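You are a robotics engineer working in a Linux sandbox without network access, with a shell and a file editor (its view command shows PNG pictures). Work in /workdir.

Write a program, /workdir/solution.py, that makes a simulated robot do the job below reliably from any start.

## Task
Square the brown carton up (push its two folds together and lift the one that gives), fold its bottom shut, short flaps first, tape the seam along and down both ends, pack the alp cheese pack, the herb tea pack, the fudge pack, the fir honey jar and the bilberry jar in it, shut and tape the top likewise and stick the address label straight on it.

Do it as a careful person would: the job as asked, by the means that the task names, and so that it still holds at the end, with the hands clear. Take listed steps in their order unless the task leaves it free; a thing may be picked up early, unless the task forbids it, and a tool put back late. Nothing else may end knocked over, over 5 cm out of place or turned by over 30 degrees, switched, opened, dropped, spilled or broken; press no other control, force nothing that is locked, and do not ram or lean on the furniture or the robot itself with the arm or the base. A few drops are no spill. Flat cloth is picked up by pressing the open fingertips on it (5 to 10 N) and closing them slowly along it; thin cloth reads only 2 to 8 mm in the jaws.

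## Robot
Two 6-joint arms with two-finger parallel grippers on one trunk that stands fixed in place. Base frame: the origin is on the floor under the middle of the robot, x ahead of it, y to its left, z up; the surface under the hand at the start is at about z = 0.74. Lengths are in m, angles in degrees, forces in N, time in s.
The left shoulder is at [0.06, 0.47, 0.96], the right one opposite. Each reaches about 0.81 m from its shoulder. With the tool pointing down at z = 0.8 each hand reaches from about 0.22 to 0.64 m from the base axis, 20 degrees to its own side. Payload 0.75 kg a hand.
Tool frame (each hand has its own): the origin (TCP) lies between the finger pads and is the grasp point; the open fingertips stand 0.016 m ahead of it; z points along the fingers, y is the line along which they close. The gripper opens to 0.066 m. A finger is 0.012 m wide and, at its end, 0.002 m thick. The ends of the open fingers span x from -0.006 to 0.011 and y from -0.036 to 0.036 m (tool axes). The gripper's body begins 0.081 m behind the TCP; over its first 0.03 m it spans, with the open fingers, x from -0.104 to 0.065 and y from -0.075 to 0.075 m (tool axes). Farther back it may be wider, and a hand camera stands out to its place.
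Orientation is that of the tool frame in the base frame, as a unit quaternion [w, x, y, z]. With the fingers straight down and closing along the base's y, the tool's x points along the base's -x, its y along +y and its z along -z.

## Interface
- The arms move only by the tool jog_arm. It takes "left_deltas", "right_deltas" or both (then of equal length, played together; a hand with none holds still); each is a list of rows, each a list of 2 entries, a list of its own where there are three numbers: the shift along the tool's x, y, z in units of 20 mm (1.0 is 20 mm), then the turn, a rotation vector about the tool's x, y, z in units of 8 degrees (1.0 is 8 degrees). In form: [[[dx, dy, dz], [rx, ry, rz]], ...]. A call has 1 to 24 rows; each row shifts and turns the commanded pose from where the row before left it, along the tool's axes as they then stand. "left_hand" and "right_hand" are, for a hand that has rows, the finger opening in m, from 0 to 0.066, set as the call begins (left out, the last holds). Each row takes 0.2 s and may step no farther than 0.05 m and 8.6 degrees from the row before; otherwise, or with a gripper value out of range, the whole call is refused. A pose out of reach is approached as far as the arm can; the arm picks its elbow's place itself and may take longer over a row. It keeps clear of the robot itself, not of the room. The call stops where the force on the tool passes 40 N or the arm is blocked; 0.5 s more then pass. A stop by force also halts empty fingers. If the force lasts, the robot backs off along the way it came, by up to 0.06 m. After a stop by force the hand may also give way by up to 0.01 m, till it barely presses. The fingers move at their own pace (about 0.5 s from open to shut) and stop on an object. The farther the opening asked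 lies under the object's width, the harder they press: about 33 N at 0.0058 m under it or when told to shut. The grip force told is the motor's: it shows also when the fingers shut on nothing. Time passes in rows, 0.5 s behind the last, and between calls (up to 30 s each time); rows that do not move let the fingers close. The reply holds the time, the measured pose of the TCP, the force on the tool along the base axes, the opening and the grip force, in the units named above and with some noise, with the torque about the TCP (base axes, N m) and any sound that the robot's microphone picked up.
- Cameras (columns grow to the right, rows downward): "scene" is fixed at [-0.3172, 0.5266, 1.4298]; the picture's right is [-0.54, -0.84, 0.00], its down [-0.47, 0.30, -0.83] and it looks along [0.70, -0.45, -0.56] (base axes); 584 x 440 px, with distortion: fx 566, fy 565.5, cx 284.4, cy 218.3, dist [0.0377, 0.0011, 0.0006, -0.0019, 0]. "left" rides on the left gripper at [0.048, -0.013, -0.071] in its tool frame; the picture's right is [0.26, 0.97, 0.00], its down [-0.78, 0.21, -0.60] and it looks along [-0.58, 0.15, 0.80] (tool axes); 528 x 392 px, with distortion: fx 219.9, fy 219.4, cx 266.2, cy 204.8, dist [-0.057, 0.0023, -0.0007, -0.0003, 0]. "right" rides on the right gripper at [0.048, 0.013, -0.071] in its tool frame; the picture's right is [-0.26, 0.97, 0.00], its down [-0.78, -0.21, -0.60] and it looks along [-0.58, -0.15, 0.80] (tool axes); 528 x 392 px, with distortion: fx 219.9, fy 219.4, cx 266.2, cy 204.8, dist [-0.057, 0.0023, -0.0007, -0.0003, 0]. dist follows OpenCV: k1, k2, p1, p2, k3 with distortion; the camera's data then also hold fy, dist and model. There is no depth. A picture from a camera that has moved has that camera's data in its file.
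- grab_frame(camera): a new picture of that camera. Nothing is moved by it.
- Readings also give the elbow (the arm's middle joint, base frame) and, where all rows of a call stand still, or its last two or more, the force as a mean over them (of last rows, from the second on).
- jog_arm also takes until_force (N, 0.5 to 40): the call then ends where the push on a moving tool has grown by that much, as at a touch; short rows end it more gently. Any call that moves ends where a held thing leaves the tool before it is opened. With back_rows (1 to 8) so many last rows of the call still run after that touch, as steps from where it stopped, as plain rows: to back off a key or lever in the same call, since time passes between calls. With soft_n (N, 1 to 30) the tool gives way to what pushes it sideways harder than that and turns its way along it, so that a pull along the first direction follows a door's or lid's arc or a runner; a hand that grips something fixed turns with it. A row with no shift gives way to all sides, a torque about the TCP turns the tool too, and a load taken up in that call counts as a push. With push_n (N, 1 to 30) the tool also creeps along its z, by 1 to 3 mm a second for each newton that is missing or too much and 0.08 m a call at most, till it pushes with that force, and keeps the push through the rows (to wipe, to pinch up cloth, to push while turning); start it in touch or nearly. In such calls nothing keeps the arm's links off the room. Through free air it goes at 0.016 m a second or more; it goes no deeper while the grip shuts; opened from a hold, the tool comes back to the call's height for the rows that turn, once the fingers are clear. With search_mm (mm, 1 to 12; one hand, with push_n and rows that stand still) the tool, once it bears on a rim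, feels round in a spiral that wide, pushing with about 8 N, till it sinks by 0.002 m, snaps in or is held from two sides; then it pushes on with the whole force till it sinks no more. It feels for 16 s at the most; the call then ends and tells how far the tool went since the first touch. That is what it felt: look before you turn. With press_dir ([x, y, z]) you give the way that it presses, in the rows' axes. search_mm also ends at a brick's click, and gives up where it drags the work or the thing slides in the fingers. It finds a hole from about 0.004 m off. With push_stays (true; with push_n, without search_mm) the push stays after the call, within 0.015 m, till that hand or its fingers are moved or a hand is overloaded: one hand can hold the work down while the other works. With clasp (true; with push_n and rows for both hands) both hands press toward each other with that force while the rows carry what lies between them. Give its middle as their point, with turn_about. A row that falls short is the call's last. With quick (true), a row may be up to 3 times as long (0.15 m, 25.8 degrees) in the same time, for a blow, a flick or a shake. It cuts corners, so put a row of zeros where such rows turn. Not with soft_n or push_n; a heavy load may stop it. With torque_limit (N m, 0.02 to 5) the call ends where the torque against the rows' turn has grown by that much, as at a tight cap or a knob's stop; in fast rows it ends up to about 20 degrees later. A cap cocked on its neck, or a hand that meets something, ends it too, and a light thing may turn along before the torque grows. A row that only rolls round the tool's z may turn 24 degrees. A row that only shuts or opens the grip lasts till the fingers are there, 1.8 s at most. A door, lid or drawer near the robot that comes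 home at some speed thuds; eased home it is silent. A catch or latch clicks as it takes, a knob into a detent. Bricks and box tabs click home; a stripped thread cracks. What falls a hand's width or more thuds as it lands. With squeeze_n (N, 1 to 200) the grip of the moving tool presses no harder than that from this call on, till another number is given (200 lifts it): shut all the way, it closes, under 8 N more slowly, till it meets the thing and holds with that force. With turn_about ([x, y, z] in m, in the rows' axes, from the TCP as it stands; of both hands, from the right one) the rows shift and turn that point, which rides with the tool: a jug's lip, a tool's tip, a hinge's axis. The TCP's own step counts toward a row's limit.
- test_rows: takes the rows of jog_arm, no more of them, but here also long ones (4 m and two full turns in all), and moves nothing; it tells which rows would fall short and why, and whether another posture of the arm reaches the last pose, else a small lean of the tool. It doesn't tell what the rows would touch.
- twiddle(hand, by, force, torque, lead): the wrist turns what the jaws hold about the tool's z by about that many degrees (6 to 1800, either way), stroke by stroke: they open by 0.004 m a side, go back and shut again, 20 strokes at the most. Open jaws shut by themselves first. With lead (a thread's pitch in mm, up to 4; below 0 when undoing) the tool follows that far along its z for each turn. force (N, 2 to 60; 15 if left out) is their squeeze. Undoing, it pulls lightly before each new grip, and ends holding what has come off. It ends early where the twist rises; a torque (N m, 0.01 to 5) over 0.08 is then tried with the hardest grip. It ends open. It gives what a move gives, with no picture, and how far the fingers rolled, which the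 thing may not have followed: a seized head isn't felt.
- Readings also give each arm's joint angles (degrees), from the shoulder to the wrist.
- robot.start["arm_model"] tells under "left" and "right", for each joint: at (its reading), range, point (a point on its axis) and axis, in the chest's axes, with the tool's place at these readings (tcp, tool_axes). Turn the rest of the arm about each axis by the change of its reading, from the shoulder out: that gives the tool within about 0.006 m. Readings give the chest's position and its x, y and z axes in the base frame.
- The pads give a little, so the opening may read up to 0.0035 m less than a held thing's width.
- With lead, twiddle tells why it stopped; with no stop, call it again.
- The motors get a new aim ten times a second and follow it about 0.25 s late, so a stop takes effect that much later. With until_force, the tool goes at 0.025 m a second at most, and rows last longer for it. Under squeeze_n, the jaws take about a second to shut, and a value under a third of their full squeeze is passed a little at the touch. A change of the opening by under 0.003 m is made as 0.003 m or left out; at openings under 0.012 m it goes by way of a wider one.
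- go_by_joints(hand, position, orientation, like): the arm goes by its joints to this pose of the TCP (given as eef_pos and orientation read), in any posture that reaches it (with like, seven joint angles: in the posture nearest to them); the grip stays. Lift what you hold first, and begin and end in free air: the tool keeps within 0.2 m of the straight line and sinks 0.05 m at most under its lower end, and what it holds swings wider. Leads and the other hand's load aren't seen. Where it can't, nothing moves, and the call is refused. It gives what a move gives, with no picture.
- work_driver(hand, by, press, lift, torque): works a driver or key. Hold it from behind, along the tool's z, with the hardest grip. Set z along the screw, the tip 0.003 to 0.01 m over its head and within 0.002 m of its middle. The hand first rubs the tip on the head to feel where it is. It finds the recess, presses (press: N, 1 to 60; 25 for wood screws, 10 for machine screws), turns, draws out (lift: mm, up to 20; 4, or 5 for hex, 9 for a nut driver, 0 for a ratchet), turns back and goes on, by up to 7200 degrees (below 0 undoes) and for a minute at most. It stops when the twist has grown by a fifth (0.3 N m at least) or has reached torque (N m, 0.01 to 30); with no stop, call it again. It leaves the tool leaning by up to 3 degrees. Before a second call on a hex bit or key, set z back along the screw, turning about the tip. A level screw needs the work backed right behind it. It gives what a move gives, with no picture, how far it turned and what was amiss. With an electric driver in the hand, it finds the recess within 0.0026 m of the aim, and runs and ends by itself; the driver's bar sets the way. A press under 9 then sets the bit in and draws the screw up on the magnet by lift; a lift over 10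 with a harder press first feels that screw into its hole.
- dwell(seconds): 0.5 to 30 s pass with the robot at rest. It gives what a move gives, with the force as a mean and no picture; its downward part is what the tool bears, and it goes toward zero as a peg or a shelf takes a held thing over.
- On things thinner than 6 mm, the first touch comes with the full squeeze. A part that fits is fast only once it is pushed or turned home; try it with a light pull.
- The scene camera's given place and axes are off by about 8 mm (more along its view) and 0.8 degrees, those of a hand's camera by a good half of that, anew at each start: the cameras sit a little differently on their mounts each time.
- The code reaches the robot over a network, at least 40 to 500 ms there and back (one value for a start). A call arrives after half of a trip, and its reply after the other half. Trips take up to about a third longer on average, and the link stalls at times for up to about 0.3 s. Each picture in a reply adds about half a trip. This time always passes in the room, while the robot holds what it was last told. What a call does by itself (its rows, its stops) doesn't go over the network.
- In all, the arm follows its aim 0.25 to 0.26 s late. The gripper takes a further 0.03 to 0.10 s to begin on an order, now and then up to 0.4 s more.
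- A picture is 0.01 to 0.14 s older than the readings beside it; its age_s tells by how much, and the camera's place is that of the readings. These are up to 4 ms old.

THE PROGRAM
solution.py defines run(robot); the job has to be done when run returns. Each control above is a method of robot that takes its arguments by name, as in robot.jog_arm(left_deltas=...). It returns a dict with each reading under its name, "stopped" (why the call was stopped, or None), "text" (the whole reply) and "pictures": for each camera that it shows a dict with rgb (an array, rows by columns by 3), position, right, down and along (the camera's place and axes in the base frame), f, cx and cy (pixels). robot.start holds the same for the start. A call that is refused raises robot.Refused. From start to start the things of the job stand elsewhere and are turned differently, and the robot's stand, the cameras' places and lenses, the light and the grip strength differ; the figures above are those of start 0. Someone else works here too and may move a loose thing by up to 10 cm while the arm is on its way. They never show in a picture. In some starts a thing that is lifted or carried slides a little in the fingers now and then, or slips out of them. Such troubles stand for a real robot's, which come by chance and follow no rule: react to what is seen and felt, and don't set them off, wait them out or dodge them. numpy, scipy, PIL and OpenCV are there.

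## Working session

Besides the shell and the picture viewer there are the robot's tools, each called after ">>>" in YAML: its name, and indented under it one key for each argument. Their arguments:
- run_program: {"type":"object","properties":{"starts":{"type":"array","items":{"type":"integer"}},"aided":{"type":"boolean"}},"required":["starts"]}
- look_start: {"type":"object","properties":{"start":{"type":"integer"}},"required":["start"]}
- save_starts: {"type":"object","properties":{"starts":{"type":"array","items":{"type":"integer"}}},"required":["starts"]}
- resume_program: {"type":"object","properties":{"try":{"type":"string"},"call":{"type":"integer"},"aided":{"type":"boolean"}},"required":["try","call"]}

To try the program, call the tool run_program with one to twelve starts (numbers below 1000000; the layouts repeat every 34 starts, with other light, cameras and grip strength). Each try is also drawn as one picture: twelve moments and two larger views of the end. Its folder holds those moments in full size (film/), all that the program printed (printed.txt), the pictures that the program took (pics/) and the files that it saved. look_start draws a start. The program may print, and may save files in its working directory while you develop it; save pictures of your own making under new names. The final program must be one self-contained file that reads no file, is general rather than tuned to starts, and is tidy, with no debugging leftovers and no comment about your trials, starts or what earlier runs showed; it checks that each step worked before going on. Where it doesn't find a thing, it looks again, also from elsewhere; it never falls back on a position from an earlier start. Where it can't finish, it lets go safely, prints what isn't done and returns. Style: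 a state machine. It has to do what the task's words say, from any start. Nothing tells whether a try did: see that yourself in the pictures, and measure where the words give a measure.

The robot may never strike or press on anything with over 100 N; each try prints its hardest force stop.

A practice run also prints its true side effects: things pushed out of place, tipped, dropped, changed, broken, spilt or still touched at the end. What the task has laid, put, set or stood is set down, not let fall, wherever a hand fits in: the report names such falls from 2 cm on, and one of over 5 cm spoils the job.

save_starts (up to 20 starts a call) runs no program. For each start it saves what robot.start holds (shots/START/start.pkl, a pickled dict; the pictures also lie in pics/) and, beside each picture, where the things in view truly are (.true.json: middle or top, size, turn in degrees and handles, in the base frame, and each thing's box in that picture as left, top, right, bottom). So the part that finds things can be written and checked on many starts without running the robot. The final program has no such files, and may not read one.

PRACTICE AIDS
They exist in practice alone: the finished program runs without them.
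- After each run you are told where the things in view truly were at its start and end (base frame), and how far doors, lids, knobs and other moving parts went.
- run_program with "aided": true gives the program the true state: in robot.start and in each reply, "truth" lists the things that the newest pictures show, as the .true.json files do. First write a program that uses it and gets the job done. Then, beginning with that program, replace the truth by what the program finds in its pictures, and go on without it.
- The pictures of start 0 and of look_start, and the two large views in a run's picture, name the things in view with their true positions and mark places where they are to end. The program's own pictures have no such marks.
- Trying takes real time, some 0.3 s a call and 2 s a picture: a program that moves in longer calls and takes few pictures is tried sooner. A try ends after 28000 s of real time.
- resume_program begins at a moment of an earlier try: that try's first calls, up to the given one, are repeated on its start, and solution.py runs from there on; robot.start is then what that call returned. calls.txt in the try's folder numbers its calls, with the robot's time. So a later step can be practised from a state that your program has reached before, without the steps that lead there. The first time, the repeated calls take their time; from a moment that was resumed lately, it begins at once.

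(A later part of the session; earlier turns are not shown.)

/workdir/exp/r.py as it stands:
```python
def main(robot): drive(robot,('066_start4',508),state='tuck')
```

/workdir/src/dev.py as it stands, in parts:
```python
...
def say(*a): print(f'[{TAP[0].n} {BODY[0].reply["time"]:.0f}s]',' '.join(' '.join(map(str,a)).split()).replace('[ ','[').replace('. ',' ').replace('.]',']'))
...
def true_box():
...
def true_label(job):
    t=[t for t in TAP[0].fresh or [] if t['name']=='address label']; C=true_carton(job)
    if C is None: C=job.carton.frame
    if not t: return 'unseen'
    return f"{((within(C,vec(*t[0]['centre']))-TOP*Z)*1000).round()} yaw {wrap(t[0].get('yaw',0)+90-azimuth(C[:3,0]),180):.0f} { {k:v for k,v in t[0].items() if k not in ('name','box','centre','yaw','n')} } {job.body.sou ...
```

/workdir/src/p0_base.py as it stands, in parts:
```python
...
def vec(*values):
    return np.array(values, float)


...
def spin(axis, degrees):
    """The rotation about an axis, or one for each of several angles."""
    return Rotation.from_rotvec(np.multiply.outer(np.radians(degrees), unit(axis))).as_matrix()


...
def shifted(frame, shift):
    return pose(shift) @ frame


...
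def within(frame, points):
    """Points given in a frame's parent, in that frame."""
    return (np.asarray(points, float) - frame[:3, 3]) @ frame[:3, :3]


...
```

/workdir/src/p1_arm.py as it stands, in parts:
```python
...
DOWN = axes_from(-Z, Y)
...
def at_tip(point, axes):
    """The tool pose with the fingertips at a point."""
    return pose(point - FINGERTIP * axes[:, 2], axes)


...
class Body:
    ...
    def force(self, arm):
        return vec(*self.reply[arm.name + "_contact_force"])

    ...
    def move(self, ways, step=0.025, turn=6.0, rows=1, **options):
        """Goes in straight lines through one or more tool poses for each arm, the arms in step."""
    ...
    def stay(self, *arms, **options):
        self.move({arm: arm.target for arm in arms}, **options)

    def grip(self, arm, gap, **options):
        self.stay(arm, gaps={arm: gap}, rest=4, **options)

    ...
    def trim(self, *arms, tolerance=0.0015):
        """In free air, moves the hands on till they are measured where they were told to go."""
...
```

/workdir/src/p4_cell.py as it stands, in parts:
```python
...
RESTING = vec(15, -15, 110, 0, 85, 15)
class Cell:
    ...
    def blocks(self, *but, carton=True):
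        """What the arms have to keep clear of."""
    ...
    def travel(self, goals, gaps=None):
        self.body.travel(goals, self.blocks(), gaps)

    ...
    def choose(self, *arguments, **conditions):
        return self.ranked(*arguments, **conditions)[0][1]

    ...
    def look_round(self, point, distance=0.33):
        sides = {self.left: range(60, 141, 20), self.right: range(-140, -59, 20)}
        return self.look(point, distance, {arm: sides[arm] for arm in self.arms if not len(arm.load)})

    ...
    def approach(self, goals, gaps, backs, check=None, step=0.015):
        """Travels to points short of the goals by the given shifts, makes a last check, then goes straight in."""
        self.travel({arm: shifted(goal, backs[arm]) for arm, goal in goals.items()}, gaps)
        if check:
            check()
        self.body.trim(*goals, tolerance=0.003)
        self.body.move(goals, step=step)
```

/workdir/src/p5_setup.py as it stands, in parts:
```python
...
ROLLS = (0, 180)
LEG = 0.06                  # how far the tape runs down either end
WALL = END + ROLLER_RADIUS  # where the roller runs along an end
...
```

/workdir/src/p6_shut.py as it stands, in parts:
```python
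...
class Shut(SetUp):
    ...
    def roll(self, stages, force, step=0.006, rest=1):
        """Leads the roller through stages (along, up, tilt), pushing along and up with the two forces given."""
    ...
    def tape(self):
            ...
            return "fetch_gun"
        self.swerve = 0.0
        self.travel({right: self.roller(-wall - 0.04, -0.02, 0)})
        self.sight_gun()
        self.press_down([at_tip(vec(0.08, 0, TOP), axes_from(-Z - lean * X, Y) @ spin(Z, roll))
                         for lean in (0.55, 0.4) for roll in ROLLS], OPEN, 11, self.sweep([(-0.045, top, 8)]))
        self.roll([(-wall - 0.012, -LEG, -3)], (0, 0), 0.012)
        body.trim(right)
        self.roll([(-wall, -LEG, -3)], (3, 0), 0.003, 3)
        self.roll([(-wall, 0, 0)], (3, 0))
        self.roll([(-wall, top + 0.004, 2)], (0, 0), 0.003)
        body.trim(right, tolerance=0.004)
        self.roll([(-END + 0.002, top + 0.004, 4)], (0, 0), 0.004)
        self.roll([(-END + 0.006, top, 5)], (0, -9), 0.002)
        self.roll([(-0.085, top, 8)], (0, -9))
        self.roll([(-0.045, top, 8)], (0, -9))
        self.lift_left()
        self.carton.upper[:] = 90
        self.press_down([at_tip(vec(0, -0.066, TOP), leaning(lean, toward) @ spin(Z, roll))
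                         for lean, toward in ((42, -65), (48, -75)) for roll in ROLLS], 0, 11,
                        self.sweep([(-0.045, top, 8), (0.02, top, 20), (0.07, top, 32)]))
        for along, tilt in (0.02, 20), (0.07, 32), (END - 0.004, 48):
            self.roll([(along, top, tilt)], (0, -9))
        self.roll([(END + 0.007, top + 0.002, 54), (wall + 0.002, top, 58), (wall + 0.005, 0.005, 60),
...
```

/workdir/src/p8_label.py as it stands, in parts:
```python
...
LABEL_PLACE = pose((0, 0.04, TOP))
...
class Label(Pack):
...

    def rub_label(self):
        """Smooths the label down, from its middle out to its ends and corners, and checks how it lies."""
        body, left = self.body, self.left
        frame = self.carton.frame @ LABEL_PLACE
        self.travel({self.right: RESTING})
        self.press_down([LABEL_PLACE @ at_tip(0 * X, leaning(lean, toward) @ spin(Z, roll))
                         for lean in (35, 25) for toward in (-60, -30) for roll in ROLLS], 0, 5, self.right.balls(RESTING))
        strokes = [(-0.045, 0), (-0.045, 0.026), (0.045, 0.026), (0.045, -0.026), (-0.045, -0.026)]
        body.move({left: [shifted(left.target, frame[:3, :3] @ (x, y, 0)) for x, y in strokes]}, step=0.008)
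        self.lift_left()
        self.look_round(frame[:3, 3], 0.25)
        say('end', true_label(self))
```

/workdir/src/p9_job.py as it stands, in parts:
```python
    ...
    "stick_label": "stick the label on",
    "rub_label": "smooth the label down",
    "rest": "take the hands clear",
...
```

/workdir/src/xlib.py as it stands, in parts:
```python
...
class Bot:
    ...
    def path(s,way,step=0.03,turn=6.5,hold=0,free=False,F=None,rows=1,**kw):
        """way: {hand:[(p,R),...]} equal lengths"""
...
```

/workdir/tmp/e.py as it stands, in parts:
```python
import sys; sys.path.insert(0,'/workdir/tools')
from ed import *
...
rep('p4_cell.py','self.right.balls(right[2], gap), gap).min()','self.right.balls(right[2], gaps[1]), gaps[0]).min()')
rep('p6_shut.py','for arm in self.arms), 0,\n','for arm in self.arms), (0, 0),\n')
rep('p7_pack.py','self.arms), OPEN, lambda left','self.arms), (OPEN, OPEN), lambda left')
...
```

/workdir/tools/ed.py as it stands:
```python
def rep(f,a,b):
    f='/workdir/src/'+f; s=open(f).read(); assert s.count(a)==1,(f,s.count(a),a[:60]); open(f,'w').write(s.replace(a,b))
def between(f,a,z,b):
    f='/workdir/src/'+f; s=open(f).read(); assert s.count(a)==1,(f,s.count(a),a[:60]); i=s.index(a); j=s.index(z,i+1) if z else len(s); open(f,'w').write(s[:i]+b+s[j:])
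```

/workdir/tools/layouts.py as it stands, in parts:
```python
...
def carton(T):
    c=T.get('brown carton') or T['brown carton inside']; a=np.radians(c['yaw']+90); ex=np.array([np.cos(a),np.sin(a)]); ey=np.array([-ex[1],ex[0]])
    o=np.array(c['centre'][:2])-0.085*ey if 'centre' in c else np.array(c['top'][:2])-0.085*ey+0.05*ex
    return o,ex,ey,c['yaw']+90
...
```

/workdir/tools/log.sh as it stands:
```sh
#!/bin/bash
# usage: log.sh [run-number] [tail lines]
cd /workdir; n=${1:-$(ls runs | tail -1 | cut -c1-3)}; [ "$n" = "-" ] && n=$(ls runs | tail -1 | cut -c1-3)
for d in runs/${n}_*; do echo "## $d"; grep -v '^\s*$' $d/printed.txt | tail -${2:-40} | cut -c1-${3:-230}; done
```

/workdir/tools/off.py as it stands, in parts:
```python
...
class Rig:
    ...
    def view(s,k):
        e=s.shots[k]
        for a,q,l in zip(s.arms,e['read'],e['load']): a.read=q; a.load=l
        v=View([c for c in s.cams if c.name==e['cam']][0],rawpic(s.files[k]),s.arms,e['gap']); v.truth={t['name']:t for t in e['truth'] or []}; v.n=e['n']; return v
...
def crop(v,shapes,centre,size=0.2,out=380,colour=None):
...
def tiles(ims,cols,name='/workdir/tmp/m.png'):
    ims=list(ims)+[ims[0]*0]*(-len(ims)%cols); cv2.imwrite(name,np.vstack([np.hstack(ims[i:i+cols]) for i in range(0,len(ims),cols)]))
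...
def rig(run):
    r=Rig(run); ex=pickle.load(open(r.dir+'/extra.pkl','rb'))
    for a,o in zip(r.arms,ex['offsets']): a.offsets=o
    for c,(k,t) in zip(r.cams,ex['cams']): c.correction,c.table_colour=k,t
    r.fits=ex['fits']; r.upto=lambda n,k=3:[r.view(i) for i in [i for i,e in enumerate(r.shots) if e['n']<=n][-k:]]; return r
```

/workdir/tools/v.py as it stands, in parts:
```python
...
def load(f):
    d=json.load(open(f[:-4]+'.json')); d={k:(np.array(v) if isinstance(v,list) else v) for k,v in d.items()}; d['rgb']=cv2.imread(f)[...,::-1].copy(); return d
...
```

View /workdir/runs/067_start4/film.png

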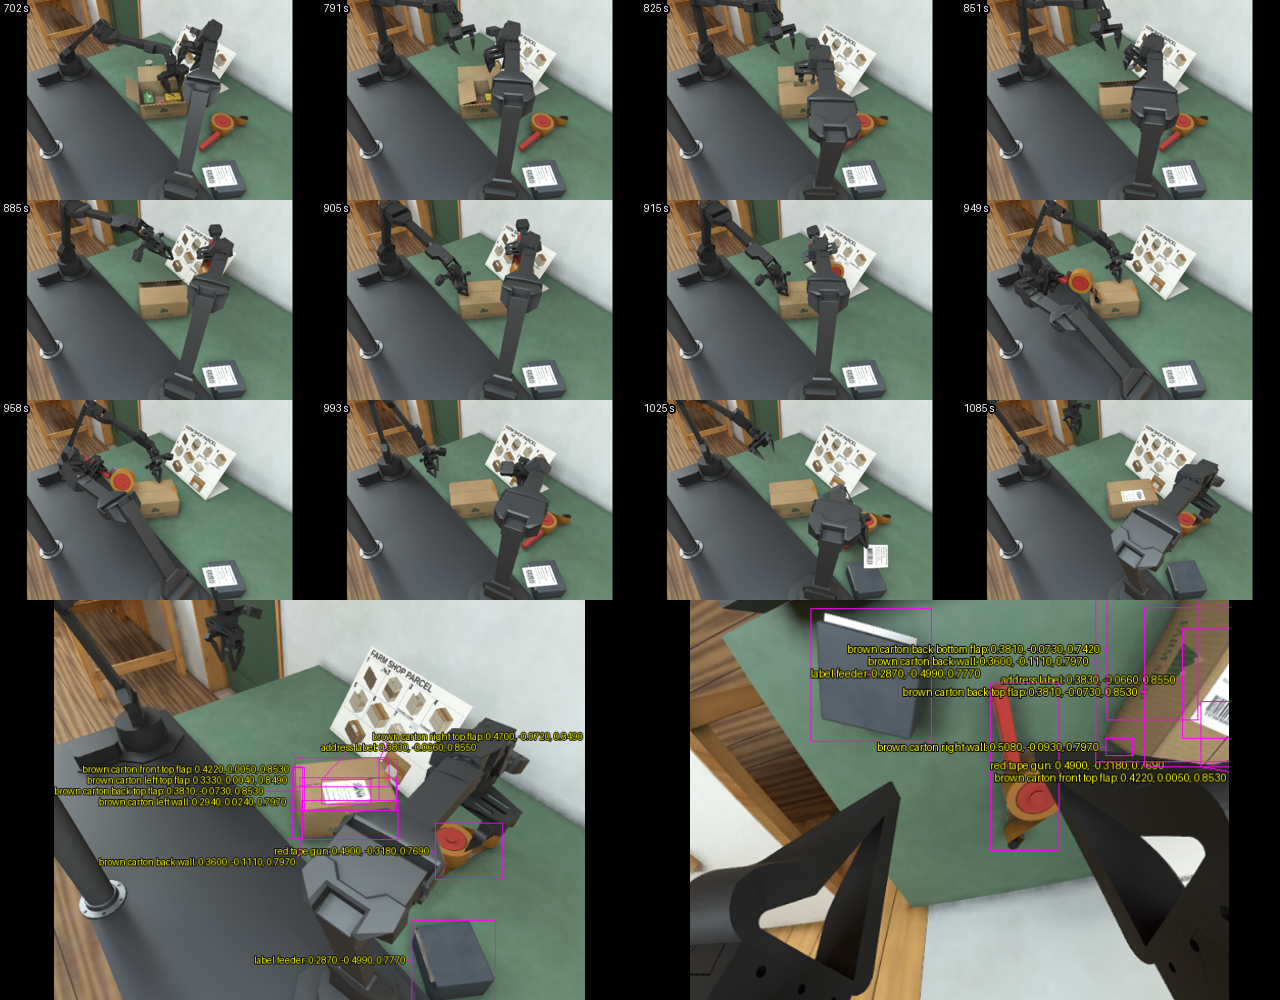

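```bash
cd /workdir; grep -l "rip" runs/*/printed.txt | tail -12; for r in 058_start19 058_start4 057_start4; do [ -f runs/$r/printed.txt ] && { echo $r; grep -E "true \[.*own" runs/$r/printed.txt | sed -E 's/axis \[[^]]*\] //' | cut -c1-170 | head -22; }; done
```

```text
runs/011_start1/printed.txt
runs/029_start1/printed.txt
runs/030_start1/printed.txt
runs/031_start1/printed.txt
runs/032_start1/printed.txt
runs/033_start1/printed.txt
runs/058_start4/printed.txt
runs/058_start8/printed.txt
runs/062_start4/printed.txt
runs/067_start4/printed.txt
058_start19
058_start4
[184 305s] gun [41.025 -0.002 -0.001 -0 -0 -0 -0.308 0.137 0.234] 0.6 302 true [-179 21 -15] own [-177 4 -25] box [340 -61 881] 147 up 1.000 [53, 53] F [-2 -3 -4] [-8 2 2
[189 316s] (-0.14750000000000002, -0.05, -3) true [-148 4 -50] own [-148 2 -56] box [341 -60 881] 148 up 1.000 [90, 90] F [-4 -5 -4] [-4 2 31]
[193 319s] (-0.1355, -0.05, -3) true [-137 2 -45] own [-136 1 -51] box [341 -60 881] 148 up 1.000 [90, 90] F [-3 -6 -3] [-5 2 30]
[195 321s] (-0.1355, -0.05, -3) true [-137 3 -49] own [-125 3 -50] box [341 -59 881] 148 up 1.000 [90, 90] F [-8 -5 -2] [-4 1 31] rip
[197 323s] (-0.1355, -0.002, 0) true [-136 4 -3] own [-122 3 -4] box [341 -59 882] 148 up 1.000 [90, 90] F [-4 -1 -8] [-2 0 31] rip
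[199 328s] (np.float64(-0.1235), np.float64(0.012), 10.0) true [-134 8 4] own [-126 11 -0] box [341 -59 881] 148 up 1.000 [90, 90] F [-3 -7 -1] [-4 1 30]
[202 334s] (0, 0.012, 15) true [-13 10 16] own [-7 6 11] box [341 -59 881] 148 up 1.000 [90, 90] F [-1 4 0] [-4 -0 29]
[211 354s] (0.1215, 0.012, 38) true [119 12 16] own [122 0 7] box [339 -60 881] 147 up 1.000 [90, 90] F [-4 4 -0] [-0 -1 22] rip
[213 359s] (0.1405, -0.003, 50) true [138 13 3] own [140 0 -7] box [339 -60 881] 147 up 1.000 [90, 90] F [1 -1 -2] [-1 -1 22]
[215 360s] (0.1355, -0.01, 52) true [138 12 -12] own [130 5 -10] box [339 -60 881] 147 up 1.000 [90, 90] F [6 -1 -2] [-2 -1 21] rip
[217 362s] (0.1355, -0.035, 52) true [138 15 -36] own [124 7 -30] box [339 -60 881] 147 up 1.000 [90, 90] F [7 0 -1] [-2 1 23]
[219 364s] (0.1355, -0.06, 52) true [137 14 -60] own [124 6 -54] box [339 -60 881] 147 up 1.000 [90, 90] F [6 -1 -1] [-1 -1 23]
[221 366s] (0.14550000000000002, -0.06, 52) true [157 6 -69] own [142 -2 -62] box [339 -60 881] 147 up 1.000 [90, 90] F [-5 4 -4] [-0 -1 24]
[223 367s] (0.1605, -0.055, 52) true [172 4 -64] own [157 -3 -57] box [339 -60 881] 147 up 1.000 [90, 90] F [-6 6 -4] [-1 -0 23]
[225 369s] (0.1605, -0.01, 52) true [174 7 -27] own [161 -2 -21] box [339 -60 881] 147 up 1.000 [90, 90] F [-0 0 -7] [-0 -1 22]
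[227 371s] (0.1605, 0.05, 50) true [177 6 32] own [164 -1 38] box [339 -60 881] 147 up 1.000 [90, 90] F [5 -3 -2] [-1 -0 23]
[229 375s] (0, 0.09, 20) true [13 3 88] own [4 1 86] box [339 -60 881] 147 up 1.000 [90, 90] F [1 -0 -7] [-1 -1 23] snap
057_start4
```

```bash
cd /workdir; for r in 062_start4 058_start8; do echo $r; grep -E "true \[.*own" runs/$r/printed.txt | sed -E 's/axis \[[^]]*\] //; s/np.float64//g; s/up 1.000//' | cut -c1-150 | head -22; done
```

```text
062_start4
[185 308s] gun [50.836 -0.004 0.001 -0 -0 0 -0.319 -0.137 -0.133] 0.66 262 true [-180 -17 -13] own [-178 5 -22] box [340 -61 881] 147  [53, 53] F [1 3
[192 320s] [-0.148 -0.05 -3 ] true [-149 -0 -42] own [-148 -0 -48] box [341 -60 881] 148  [90, 90] F [0 -0 -2] [-6 4 24] []
[196 324s] [-0.136 -0.05 -3 ] true [-136 6 -51] own [-134 4 -57] box [341 -59 881] 148  [90, 90] F [-7 -6 -2] [-5 3 26] rip ['rip']
[198 327s] [-0.136 -0.002 0 ] true [-138 3 -6] own [-132 1 -11] box [341 -59 882] 148  [90, 90] F [-4 1 -7] [-3 2 25] rip ['rip']
[200 331s] [-0.124 0.012 6 ] true [-137 10 0] own [-131 8 -6] box [341 -59 882] 148  [90, 90] F [-5 -7 -1] [-4 1 25] []
[202 333s] [-0.085 0.012 8 ] true [-134 9 2] own [-116 8 -5] box [340 -59 882] 148  [90, 90] F [-9 -7 0] [-1 1 26] []
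[204 336s] [-0.045 0.012 8 ] true [-51 -1 16] own [-49 -5 9] box [339 -59 881] 148  [90, 90] F [-1 -1 1] [1 -0 22] rip ['rip']
[210 350s] [0.02 0.012 20 ] true [13 -3 17] own [15 -5 8] box [337 -60 881] 148  [90, 90] F [-2 5 1] [-1 -1 20] rip, rip, rip ['rip, rip, rip']
[212 354s] [0.07 0.012 32 ] true [63 -0 15] own [66 -4 7] box [337 -60 881] 147  [90, 90] F [-5 4 2] [-0 -1 20] rip, rip, rip ['rip, rip, rip']
[214 358s] [0.12 0.012 48 ] true [116 -1 16] own [120 -6 4] box [337 -60 881] 147  [90, 90] F [-7 5 -0] [0 -1 20] rip, rip ['rip, rip']
[217 364s] [0.138 0 66 ] true [140 6 -0] own [138 0 -8] box [337 -60 881] 147  [90, 90] F [1 -2 -2] [0 -1 21] []
[219 366s] [0.136 -0.01 66 ] true [141 7 -15] own [136 2 -19] box [337 -60 881] 148  [90, 90] F [11 -5 -4] [-2 -1 19] rip ['rip']
[221 368s] [0.136 -0.035 66 ] true [141 8 -39] own [133 1 -40] box [337 -60 881] 147  [90, 90] F [7 -0 -2] [-2 -2 19] rip ['rip']
[223 370s] [0.136 -0.06 66 ] true [140 6 -61] own [133 -0 -62] box [337 -60 881] 147  [90, 90] F [7 0 -1] [-1 -1 20] []
[225 372s] [0.136 -0.06 58 ] true [140 8 -70] own [132 2 -71] box [337 -60 881] 147  [90, 90] F [12 -5 -5] [-0 -1 20] []
[227 374s] [0.136 -0.06 50 ] true [138 7 -69] own [131 1 -72] box [337 -60 881] 148  [90, 90] F [12 -6 -3] [-1 -0 19] []
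[229 376s] [0.136 -0.06 42 ] true [138 8 -67] own [129 2 -70] box [337 -60 881] 147  [90, 90] F [11 -7 -3] [-0 0 19] []
[231 379s] [0.136 -0.06 34 ] true [144 9 -61] own [137 0 -65] box [338 -60 881] 147  [90, 90] F [13 -6 -1] [-1 -0 18] []
[233 380s] [0.146 -0.06 40 ] true [152 3 -63] own [144 -4 -67] box [337 -60 881] 147  [90, 90] F [-5 5 -5] [-1 -1 18] []
[235 382s] [0.166 -0.06 45 ] true [174 4 -64] own [165 -4 -67] box [337 -60 881] 147  [90, 90] F [-6 5 -6] [-1 -0 18] []
[237 384s] [0.186 -0.06 45 ] true [194 6 -66] own [185 -2 -68] box [337 -60 881] 147  [90, 90] F [-7 6 -6] [1 0 20] []
[239 385s] [0.206 -0.05 45 ] true [213 6 -57] own [205 -0 -60] box [337 -60 881] 148  [90, 90] F [-8 7 -6] [0 0 20] []
058_start8
[195 338s] gun [47.544 0.005 -0.006 0 -0 -0.001 0.161 -0.023 0.374] 0.65 390 true [-178 5 -20] own [-176 2 -28] box [349 -58 881] 148  [53, 53] F [2 2
[201 349s] (-0.14750000000000002, -0.05, -3) true [-148 3 -46] own [-147 0 -53] box [350 -56 881] 148  [90, 90] F [-1 -1 -2] [-6 4 34]
[205 353s] (-0.1355, -0.05, -3) true [-137 5 -43] own [-138 1 -51] box [351 -55 881] 149  [90, 90] F [-4 -6 -3] [-7 4 33]
[207 354s] (-0.1355, -0.05, -3) true [-137 8 -46] own [-126 3 -49] box [350 -55 881] 149  [90, 90] F [-9 -5 -3] [-5 3 34] rip
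[209 357s] (-0.1355, -0.002, 0) true [-136 5 3] own [-124 3 -2] box [350 -55 882] 148  [90, 90] F [-4 -2 -6] [-5 3 33] rip
[211 362s] ((-0.1235), (0.012), 10.0) true [-130 12 9] own [-127 8 3] box [351 -54 881] 149  [90, 90] F [-4 -6 0] [-7 3 30]
[214 368s] (0, 0.012, 15) true [-15 12 17] own [-11 7 10] box [351 -54 881] 148  [90, 90] F [-4 6 -2] [-2 1 31]
```

```bash
cd /workdir; cat > tmp/e1.py <<'EOF'
import sys; sys.path.insert(0,'/workdir/tools')
from ed import *
rep('p5_setup.py','LEG = 0.06  ','LEG = 0.054 ')
between('p6_shut.py','        self.roll([(-wall, -LEG, -3)], (3, 0), 0.003, 3)','        self.roll([(-0.045, top, 8)], (0, -9))','''        self.roll([(-wall, -LEG, -3)], (5, 0), 0.003, 3)
        self.roll([(-wall, -0.03, -2)], (4, 0), 0.004)
        self.roll([(-wall, 0, 0)], (3, 0))
        self.roll([(-wall, top + 0.004, 2)], (0, 0), 0.003)
        body.trim(right, tolerance=0.004)
        self.roll([(-0.106, top + 0.003, 4)], (0, 0), 0.004)
        self.roll([(-0.1, top, 5)], (0, -9), 0.001)
        self.roll([(-0.075, top, 8)], (0, -9))
''')
between('p8_label.py','    def rub_label(self):',None,'''    def press_label(self):
        """Dabs the label down all over. A rub would drag the carton along."""
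        body, right = self.body, self.right
        frame = self.carton.frame @ LABEL_PLACE
        self.travel({self.left: RESTING})

        def way(lean, roll):
            return [frame @ at_tip(along * X, spin(Y, lean) @ DOWN @ spin(Z, roll)) for along in (0, 0.023, 0.046, -0.023, -0.046)]

        dabs = way(*self.choose(right, way, itertools.product((0, 15, 30), ROLLS), self.blocks(carton=False), gap=0.05))
        self.approach({right: shifted(dabs[0], 0.012 * Z)}, {right: 0}, {right: 0.05 * Z}, self.confirm_carton)
        for gap in 0.015, 0.052:
            body.grip(right, gap)
            for dab in dabs:
                body.move({right: [shifted(dab, 0.012 * Z), shifted(dab, 0.002 * Z)]}, step=0.012, rest=0)
                body.stay(right, rows=2, rest=2, push={right: -7 * Z})
                say('dab', (within(frame, right.tip) * 1000).round(), body.force(right))
                body.move({right: shifted(dab, 0.012 * Z)}, rows=2, rest=0, push={right: 0 * Z})
        body.move({right: shifted(right.target, 0.06 * Z)})
        self.look_round(frame[:3, 3], 0.25)
        say('end', true_label(self), true_box())
''')
rep('p9_job.py','"rub_label": "smooth the label down"','"press_label": "press the label down"')
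EOF
python3 tmp/e1.py; echo "def main(robot): drive(robot,('067_start4',570),state='tape')" > exp/r.py; bash tools/mk.sh r
```

```text
(no output)
```

>>> resume_program:
  try: "067_start4"
  call: 570
  aided: true

```text
start 4: the program ran to its end; ended at 1028 s after 96 calls; force stops 0; side effects: w carton front top is still touched; picture: runs/068_start4/film.png
truly, at the start (base frame, m): brown carton middle [0.271, 0.074, 0.742], turned -78.0 degrees; alp cheese pack middle [0.249, 0.256, 0.761], turned 179.0 degrees; brown carton inside top [0.222, 0.064, 0.828], turned -78.0 degrees; herb tea pack middle [0.317, 0.451, 0.762], turned -71.0 degrees; fudge pack middle [0.364, 0.299, 0.756], turned -11.0 degrees; fir honey jar middle [0.474, 0.462, 0.764], turned -168.0 degrees; bilberry jar middle [0.515, 0.333, 0.764], turned -174.0 degrees; address label middle [0.265, -0.484, 0.815], turned -121.0 degrees; brown carton back top flap middle [0.402, -0.072, 0.752], turned to 0.0 degrees (shut 90.0, open 0.0); brown carton back wall middle [0.305, -0.092, 0.752], turned to 178.0 degrees (shut 90.0, open 0.0); brown carton front top flap middle [0.368, 0.095, 0.742], turned to 0.0 degrees (shut 90.0, open 0.0); brown carton left top flap middle [0.357, 0.128, 0.749], turned to 0.0 degrees (shut 90.0, open 0.0); brown carton left wall middle [0.264, 0.109, 0.749], turned to 2.0 degrees (shut 90.0, open 0.0); brown carton back bottom flap middle [0.209, -0.112, 0.752], turned to 0.0 degrees (shut 90.0, open 0.0); brown carton left bottom flap middle [0.171, 0.089, 0.749], turned to 0.0 degrees (shut 90.0, open 0.0); leaflet middle [0.702, 0.076, 0.873], turned -95.0 degrees
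truly, at the end (base frame, m): brown carton middle [0.459, 0.242, 0.959], turned -39.0 degrees; address label middle [0.265, -0.484, 0.815], turned -121.0 degrees; brown carton front top flap middle [0.426, 0.196, 1.007], turned to 83.0 degrees (shut 90.0, open 0.0); brown carton right top flap middle [0.46, 0.115, 0.981], turned to 89.8 degrees (shut 90.0, open 0.0); brown carton left top flap middle [0.339, 0.215, 0.993], turned to 89.8 degrees (shut 90.0, open 0.0); brown carton back top flap middle [0.372, 0.132, 0.98], turned to 90.0 degrees (shut 90.0, open 0.0); brown carton right wall middle [0.499, 0.101, 0.928], turned to 89.4 degrees (shut 90.0, open 0.0); brown carton left wall middle [0.311, 0.255, 0.946], turned to 89.4 degrees (shut 90.0, open 0.0); brown carton back wall middle [0.351, 0.113, 0.915], turned to 90.6 degrees (shut 90.0, open 0.0); red tape gun middle [0.481, -0.317, 0.769], turned 5.0 degrees; leaflet middle [0.702, 0.076, 0.873], turned -95.0 degrees; label feeder middle [0.287, -0.497, 0.777], turned -121.0 degrees
truly, parts that move: brown carton back top flap turns from 90 (shut) to 0 (open) degrees: 0 at the start, -46.2 to 90.3 on the way, 90 at the end; brown carton back wall turns from 90 (shut) to 0 (open) degrees: 178 at the start, 90.5 to 178 on the way, 90.6 at the end; brown carton front top flap turns from 90 (shut) to 0 (open) degrees: 0 at the start, -48.4 to 90.3 on the way, 83 at the end; brown carton left top flap turns from 90 (shut) to 0 (open) degrees: 0 at the start, 0 to 108.3 on the way, 89.8 at the end; brown carton left wall turns from 90 (shut) to 0 (open) degrees: 2 at the start, 2 to 89.5 on the way, 89.4 at the end; brown carton back bottom flap turns from 90 (shut) to 0 (open) degrees: 0 at the start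, 0 to 90 on the way, 90 at the end; brown carton left bottom flap turns from 90 (shut) to 0 (open) degrees: 0 at the start, 0 to 89.7 on the way, 89.7 at the end; brown carton right top flap turns from 90 (shut) to 0 (open) degrees: 73 at the start, 73 to 103.3 on the way, 89.8 at the end
```

```bash
cd /workdir; tools/log.sh 068 70 260 | sed -E 's/axis \[[^]]*\] //; s/up 1.000//' | cut -c1-200
```

```text
## runs/068_start4
[570 877s] tape
[577 885s] box [0.364 -0.005 0.798] az 149 sh 91 [90 52 90 51] sup 0.92 | true [0.358 -0.01 0.797] az 149 up 1.00 bT51 bW91 fT50 lT88 lW89 rT88 rW89
[577 885s] gun [48.552 -0 -0.001 -0 -0 -0 -0.334 -0.015 0.165] 0.73 289 true [-180 -3 -7] own [-179 -1 -14] box [358 -10 797] 149  [50, 51] F [2 4 -5] [4 -4 -1]
[584 895s] [-0.148 -0.054 -3 ] true [-150 2 -46] own [-147 1 -52] box [358 -10 797] 150  [90, 90] F [-0 -1 -2] [-8 6 18] []
[588 900s] [-0.136 -0.054 -3 ] true [-139 7 -60] own [-125 7 -63] box [358 -10 797] 150  [90, 90] F [-8 -7 -4] [-6 4 19] rip ['rip']
[590 902s] [-0.136 -0.03 -2 ] true [-138 -1 -38] own [-124 -1 -41] box [358 -10 797] 150  [90, 90] F [-4 -1 -8] [-7 4 19] snap, rip ['snap, rip']
[592 904s] [-0.136 0 0 ] true [-137 -2 -6] own [-123 -3 -10] box [358 -10 797] 150  [90, 90] F [-2 1 -6] [-7 4 17] []
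[594 906s] [-0.136 0.016 2 ] true [-141 -1 13] own [-135 -3 8] box [358 -10 797] 150  [90, 90] F [-1 -3 -6] [-7 5 18] []
[598 911s] [-0.106 0.015 4 ] true [-112 2 16] own [-107 2 12] box [358 -10 797] 150  [90, 90] F [-2 -8 -3] [-6 4 18] []
[600 914s] [-0.1 0.012 5 ] true [-106 7 16] own [-103 6 11] box [358 -10 797] 150  [90, 90] F [-2 -5 8] [-8 4 16] snap, rip ['snap, rip']
[602 916s] [-0.075 0.012 8 ] true [-88 7 16] own [-84 6 10] box [358 -10 797] 150  [90, 90] F [-3 -5 9] [-6 4 17] rip ['rip']
[604 918s] [-0.045 0.012 8 ] true [-59 4 16] own [-56 2 10] box [358 -10 797] 150  [90, 90] F [-2 -5 11] [-5 4 16] rip ['rip']
[611 936s] [0.02 0.012 20 ] true [1 1 16] own [6 -1 8] box [358 -10 797] 149  [90, 90] F [-3 5 8] [1 -1 20] rip, rip ['rip', 'rip, rip']
[613 941s] [0.07 0.012 32 ] true [50 5 15] own [58 1 3] box [358 -10 797] 149  [90, 90] F [-4 5 6] [3 -1 19] rip, rip, rip ['rip, rip, rip']
[615 945s] [0.12 0.012 48 ] true [103 2 15] own [112 -0 -2] box [358 -10 797] 149  [90, 90] F [-6 6 3] [2 -2 21] rip, rip ['rip, rip']
[617 950s] [0.138 -0.002 63 ] true [130 4 10] own [128 1 2] box [358 -10 797] 149  [90, 90] F [-5 4 -3] [3 -2 20] rip ['rip']
[619 952s] [0.136 -0.01 63 ] true [116 6 14] own [113 2 7] box [358 -10 797] 149  [90, 90] F [6 -7 -2] [2 -2 21] []
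[621 954s] [0.136 -0.035 63 ] true [105 7 13] own [106 1 -3] box [358 -10 797] 149  [90, 90] F [-5 6 4] [2 -1 20] rip ['rip']
[623 955s] [0.136 -0.054 63 ] true [101 6 12] own [105 -2 -14] box [358 -10 797] 149  [90, 90] F [1 2 6] [1 -2 20] []
[625 959s] [0.176 -0.01 40 ] true [168 16 -13] own [165 1 -19] box [358 -10 797] 149  [90, 90] F [8 -8 -4] [3 -2 20] rip ['rip']
[627 963s] [0.126 0.08 20 ] true [125 11 72] own [122 -3 65] box [358 -10 797] 149  [90, 90] F [-0 -0 -7] [2 -2 22] []
[628 965s] return_gun
[634 985s] check_tape
[638 989s] box [0.361 -0.007 0.798] az 151 sh 92 [89 91 89 89] sup 0.02 | true [0.385 0.154 0.865] az 139 up 0.97 bT90 bW90 fT84 lT90 lW90 rT90 rW90
[638 989s] box [0.475 0.054 0.798] az 11 sh 90 [89 85 88 89] sup 0.10 | true [0.385 0.154 0.865] az 139 up 0.97 bT90 bW90 fT84 lT90 lW90 rT90 rW90
[638 989s] box [0.476 0.055 0.798] az 14 sh 89 [89 83 88 90] sup 0.11 | true [0.385 0.154 0.865] az 139 up 0.97 bT90 bW90 fT84 lT90 lW90 rT90 rW90
While trying to check the tape: the carton does not show where it should be.
[638 989s] TROUBLE [('check_tape', 1776), ('inspect', 1242), ('find_carton', 1236)]
[642 997s] check_tape
[646 999s] box [0.362 -0.001 0.798] az 157 sh 91 [92 92 91 88] sup 0.04 | true [0.381 0.15 0.873] az 139 up 0.96 bT90 bW91 fT83 lT90 lW89 rT90 rW89
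[646 999s] box [0.373 0.039 0.798] az 179 sh 90 [93 89 89 91] sup 0.17 | true [0.381 0.15 0.873] az 139 up 0.96 bT90 bW91 fT83 lT90 lW89 rT90 rW89
[646 999s] box [0.373 0.038 0.798] az 179 sh 91 [93 90 89 91] sup 0.17 | true [0.381 0.15 0.873] az 139 up 0.96 bT90 bW91 fT83 lT90 lW89 rT90 rW89
While trying to check the tape: the carton does not show where it should be.
[646 999s] TROUBLE [('check_tape', 1776), ('inspect', 1242), ('find_carton', 1236)]
[650 1008s] check_tape
[654 1010s] box [0.353 -0.006 0.798] az 156 sh 91 [90 93 89 91] sup 0.07 | true [0.385 0.147 0.885] az 140 up 0.97 bT90 bW91 fT83 lT90 lW89 rT90 rW89
[654 1010s] box [0.371 0.073 0.798] az 177 sh 92 [90 91 88 92] sup 0.13 | true [0.385 0.147 0.885] az 140 up 0.97 bT90 bW91 fT83 lT90 lW89 rT90 rW89
[654 1010s] box [0.372 0.071 0.798] az 177 sh 92 [90 89 88 93] sup 0.12 | true [0.385 0.147 0.885] az 140 up 0.97 bT90 bW91 fT83 lT90 lW89 rT90 rW89
While trying to check the tape: the carton does not show where it should be.
[654 1010s] TROUBLE [('check_tape', 1776), ('inspect', 1242), ('find_carton', 1236)]
[658 1018s] check_tape
[662 1020s] box [0.357 -0.007 0.798] az 159 sh 91 [91 92 90 90] sup 0.04 | true [0.385 0.149 0.878] az 140 up 0.96 bT90 bW91 fT83 lT90 lW89 rT90 rW89
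[662 1020s] box [0.372 0.086 0.798] az 179 sh 91 [89 89 88 91] sup 0.13 | true [0.385 0.149 0.878] az 140 up 0.96 bT90 bW91 fT83 lT90 lW89 rT90 rW89
[662 1020s] box [0.372 0.085 0.798] az 179 sh 91 [88 88 87 92] sup 0.13 | true [0.385 0.149 0.878] az 140 up 0.96 bT90 bW91 fT83 lT90 lW89 rT90 rW89
While trying to check the tape: the carton does not show where it should be.
[662 1020s] TROUBLE [('check_tape', 1776), ('inspect', 1242), ('find_carton', 1236)]
Giving up. Not done: check the tape, and all that follows it.
[666 1028s] end
calls 666 real 369s cpu 7s
```

View /workdir/runs/068_start4/film.png

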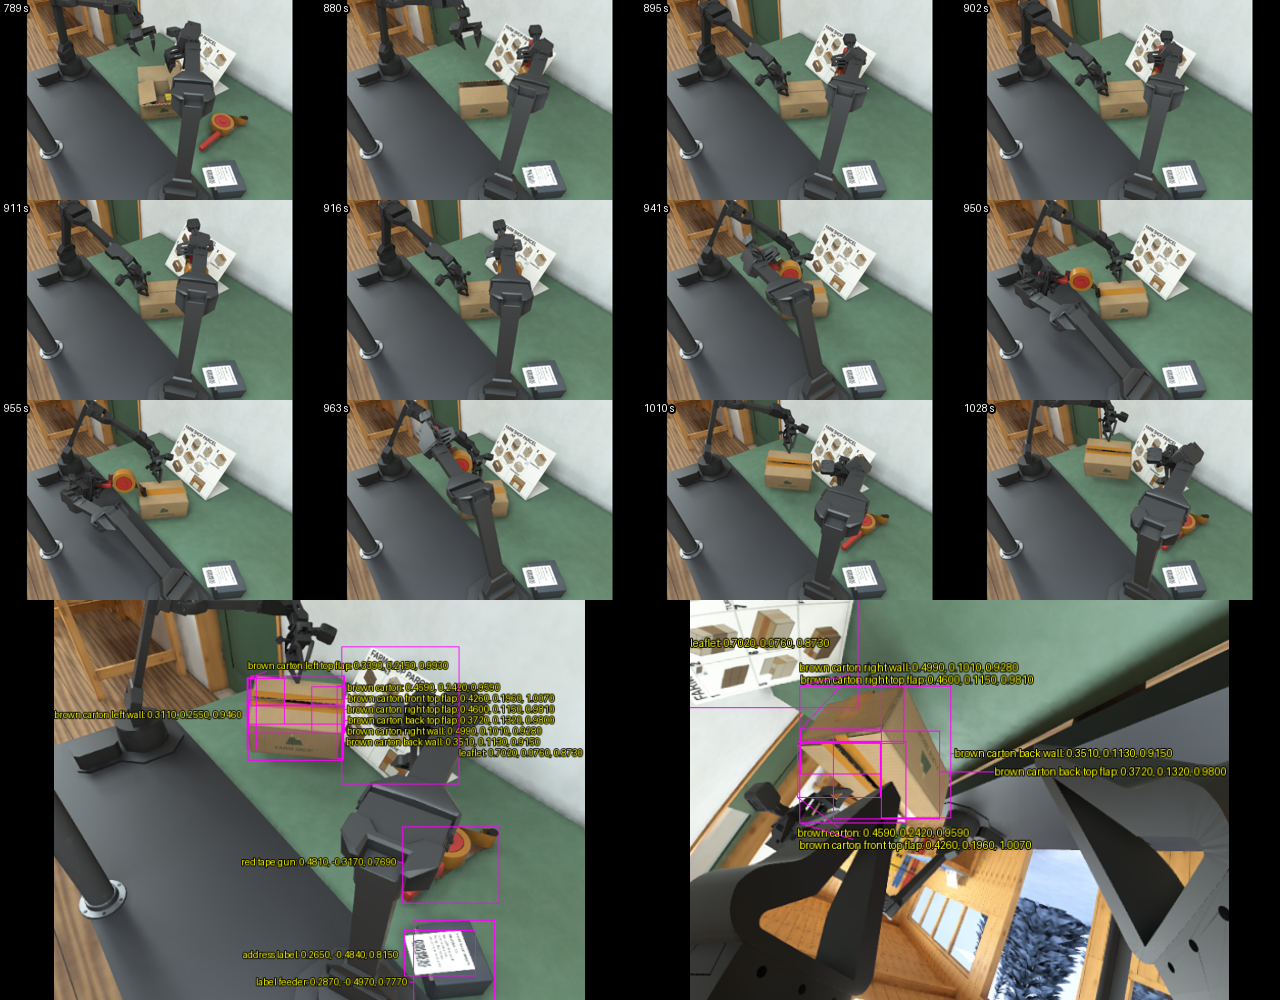

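```bash
cd /workdir; cat > tmp/v1.py <<'EOF'
import sys; sys.path.insert(0,'tools')
from off import *
r=rig('068_start4')
print([(k,e['n'],e['cam'][0]) for k,e in enumerate(r.shots)])
ims=[]
for k,e in enumerate(r.shots):
    if e['n'] in (604,615,623,627) or 634<e['n']<=638:
        v=r.view(k); c=vec(.358,-.01,.85) if e['n']<630 else vec(.385,.154,.9); ims.append(crop(v,[],c,0.19,420))
tiles(ims,4)
EOF
python3 tmp/v1.py
```

```text
[(0, 573, 'l'), (1, 574, 's'), (2, 576, 'l'), (3, 577, 's'), (4, 584, 's'), (5, 588, 's'), (6, 590, 's'), (7, 592, 's'), (8, 594, 's'), (9, 598, 's'), (10, 600, 's'), (11, 602, 's'), (12, 604, 's'), (13, 611, 's'), (14, 613, 's'), (15, 615, 's'), (16, 617, 's'), (17, 619, 's'), (18, 621, 's'), (19, 623, 's'), (20, 625, 's'), (21, 627, 's'), (22, 636, 'l'), (23, 637, 'r'), (24, 638, 's'), (25, 644, 'l'), (26, 645, 'r'), (27, 646, 's'), (28, 652, 'l'), (29, 653, 'r'), (30, 654, 's'), (31, 660, 'l'), (32, 661, 'r'), (33, 662, 's')]
```

View /workdir/tmp/m.png

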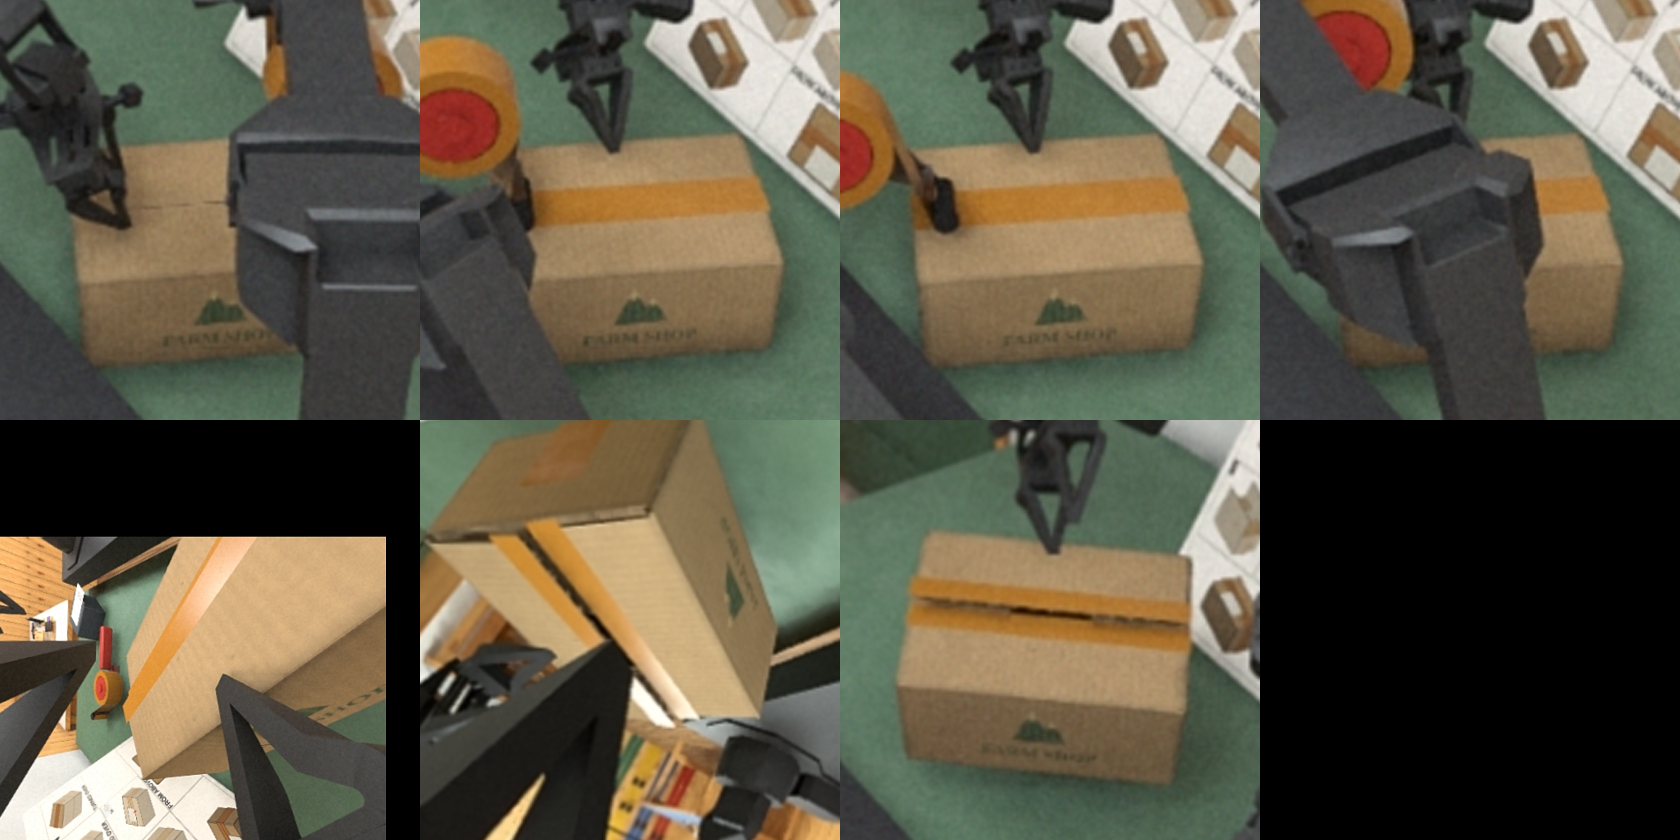

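```bash
cd /workdir; cat > tmp/v1.py <<'EOF'
import sys; sys.path.insert(0,'tools')
from off import *
r=rig('068_start4')
ims=[]
for k in (23,26,32):
    ims.append(cv2.resize(r.view(k).rgb[...,::-1],(704,523),interpolation=cv2.INTER_CUBIC))
v=r.view(22); im=v.rgb[...,::-1]; ims.append(cv2.resize(im[130:290,200:415],(704,523),interpolation=cv2.INTER_CUBIC))
tiles(ims,2)
EOF
python3 tmp/v1.py
```

```text
(no output)
```

View /workdir/tmp/m.png

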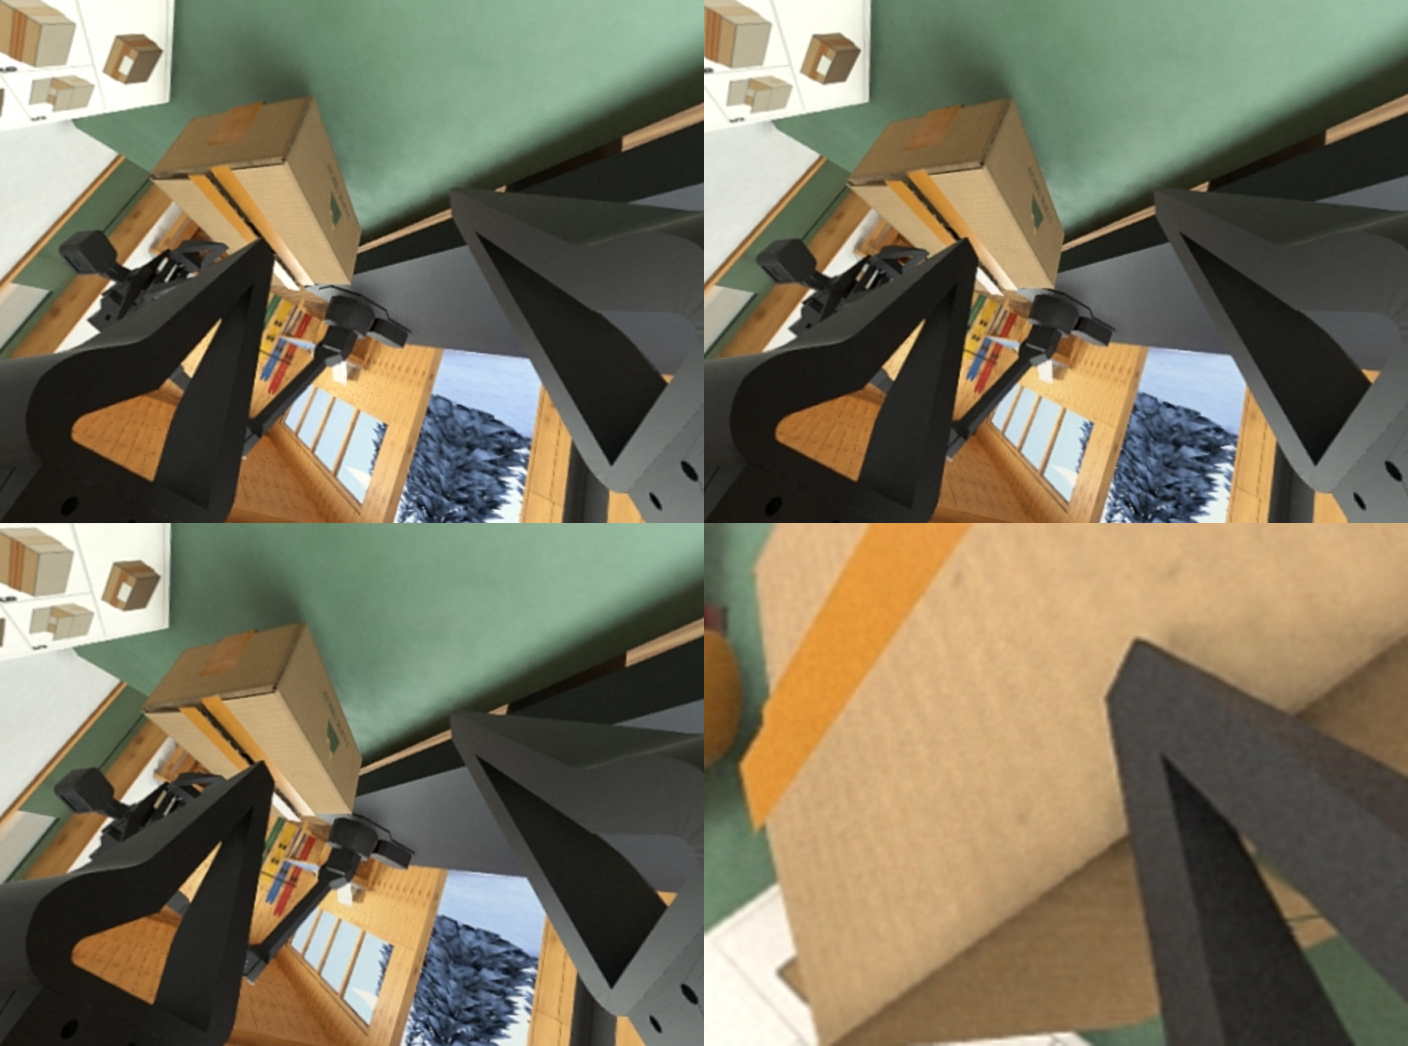

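```bash
cd /workdir; cat > tmp/v1.py <<'EOF'
import sys; sys.path.insert(0,'tools')
from off import *
r=rig('067_start4')
ims=[]
for k,e in enumerate(r.shots):
    if 634<e['n']<=643 and e['cam']!='scene':
        print(e['n'],e['cam']); ims.append(crop(r.view(k),[],vec(.321,.021,.81),0.16,400))
tiles(ims,4)
EOF
python3 tmp/v1.py; sed -n '/^ *58[6-9]\|^ *59[0-2]/p' runs/068_start4/calls.txt | cut -c1-150; python3 - <<'EOF'
import pickle
L=pickle.load(open('/workdir/runs/068_start4/log.pkl','rb'))
print([(e['n'],e['heard']) for e in L if e['heard']])
EOF
```

```text
635 left
636 right
639 left
642 right
586 897.3 s jog_arm
587 899.5 s jog_arm
588 899.6 s grab_frame
589 901.9 s jog_arm
590 901.9 s grab_frame
591 904.0 s jog_arm
592 904.0 s grab_frame
[(587, 'rip'), (589, 'snap, rip'), (599, 'snap, rip'), (601, 'rip'), (603, 'rip'), (606, 'rip'), (610, 'rip, rip'), (612, 'rip, rip, rip'), (614, 'rip, rip'), (616, 'rip'), (620, 'rip'), (624, 'rip'), (629, 'snap')]
```

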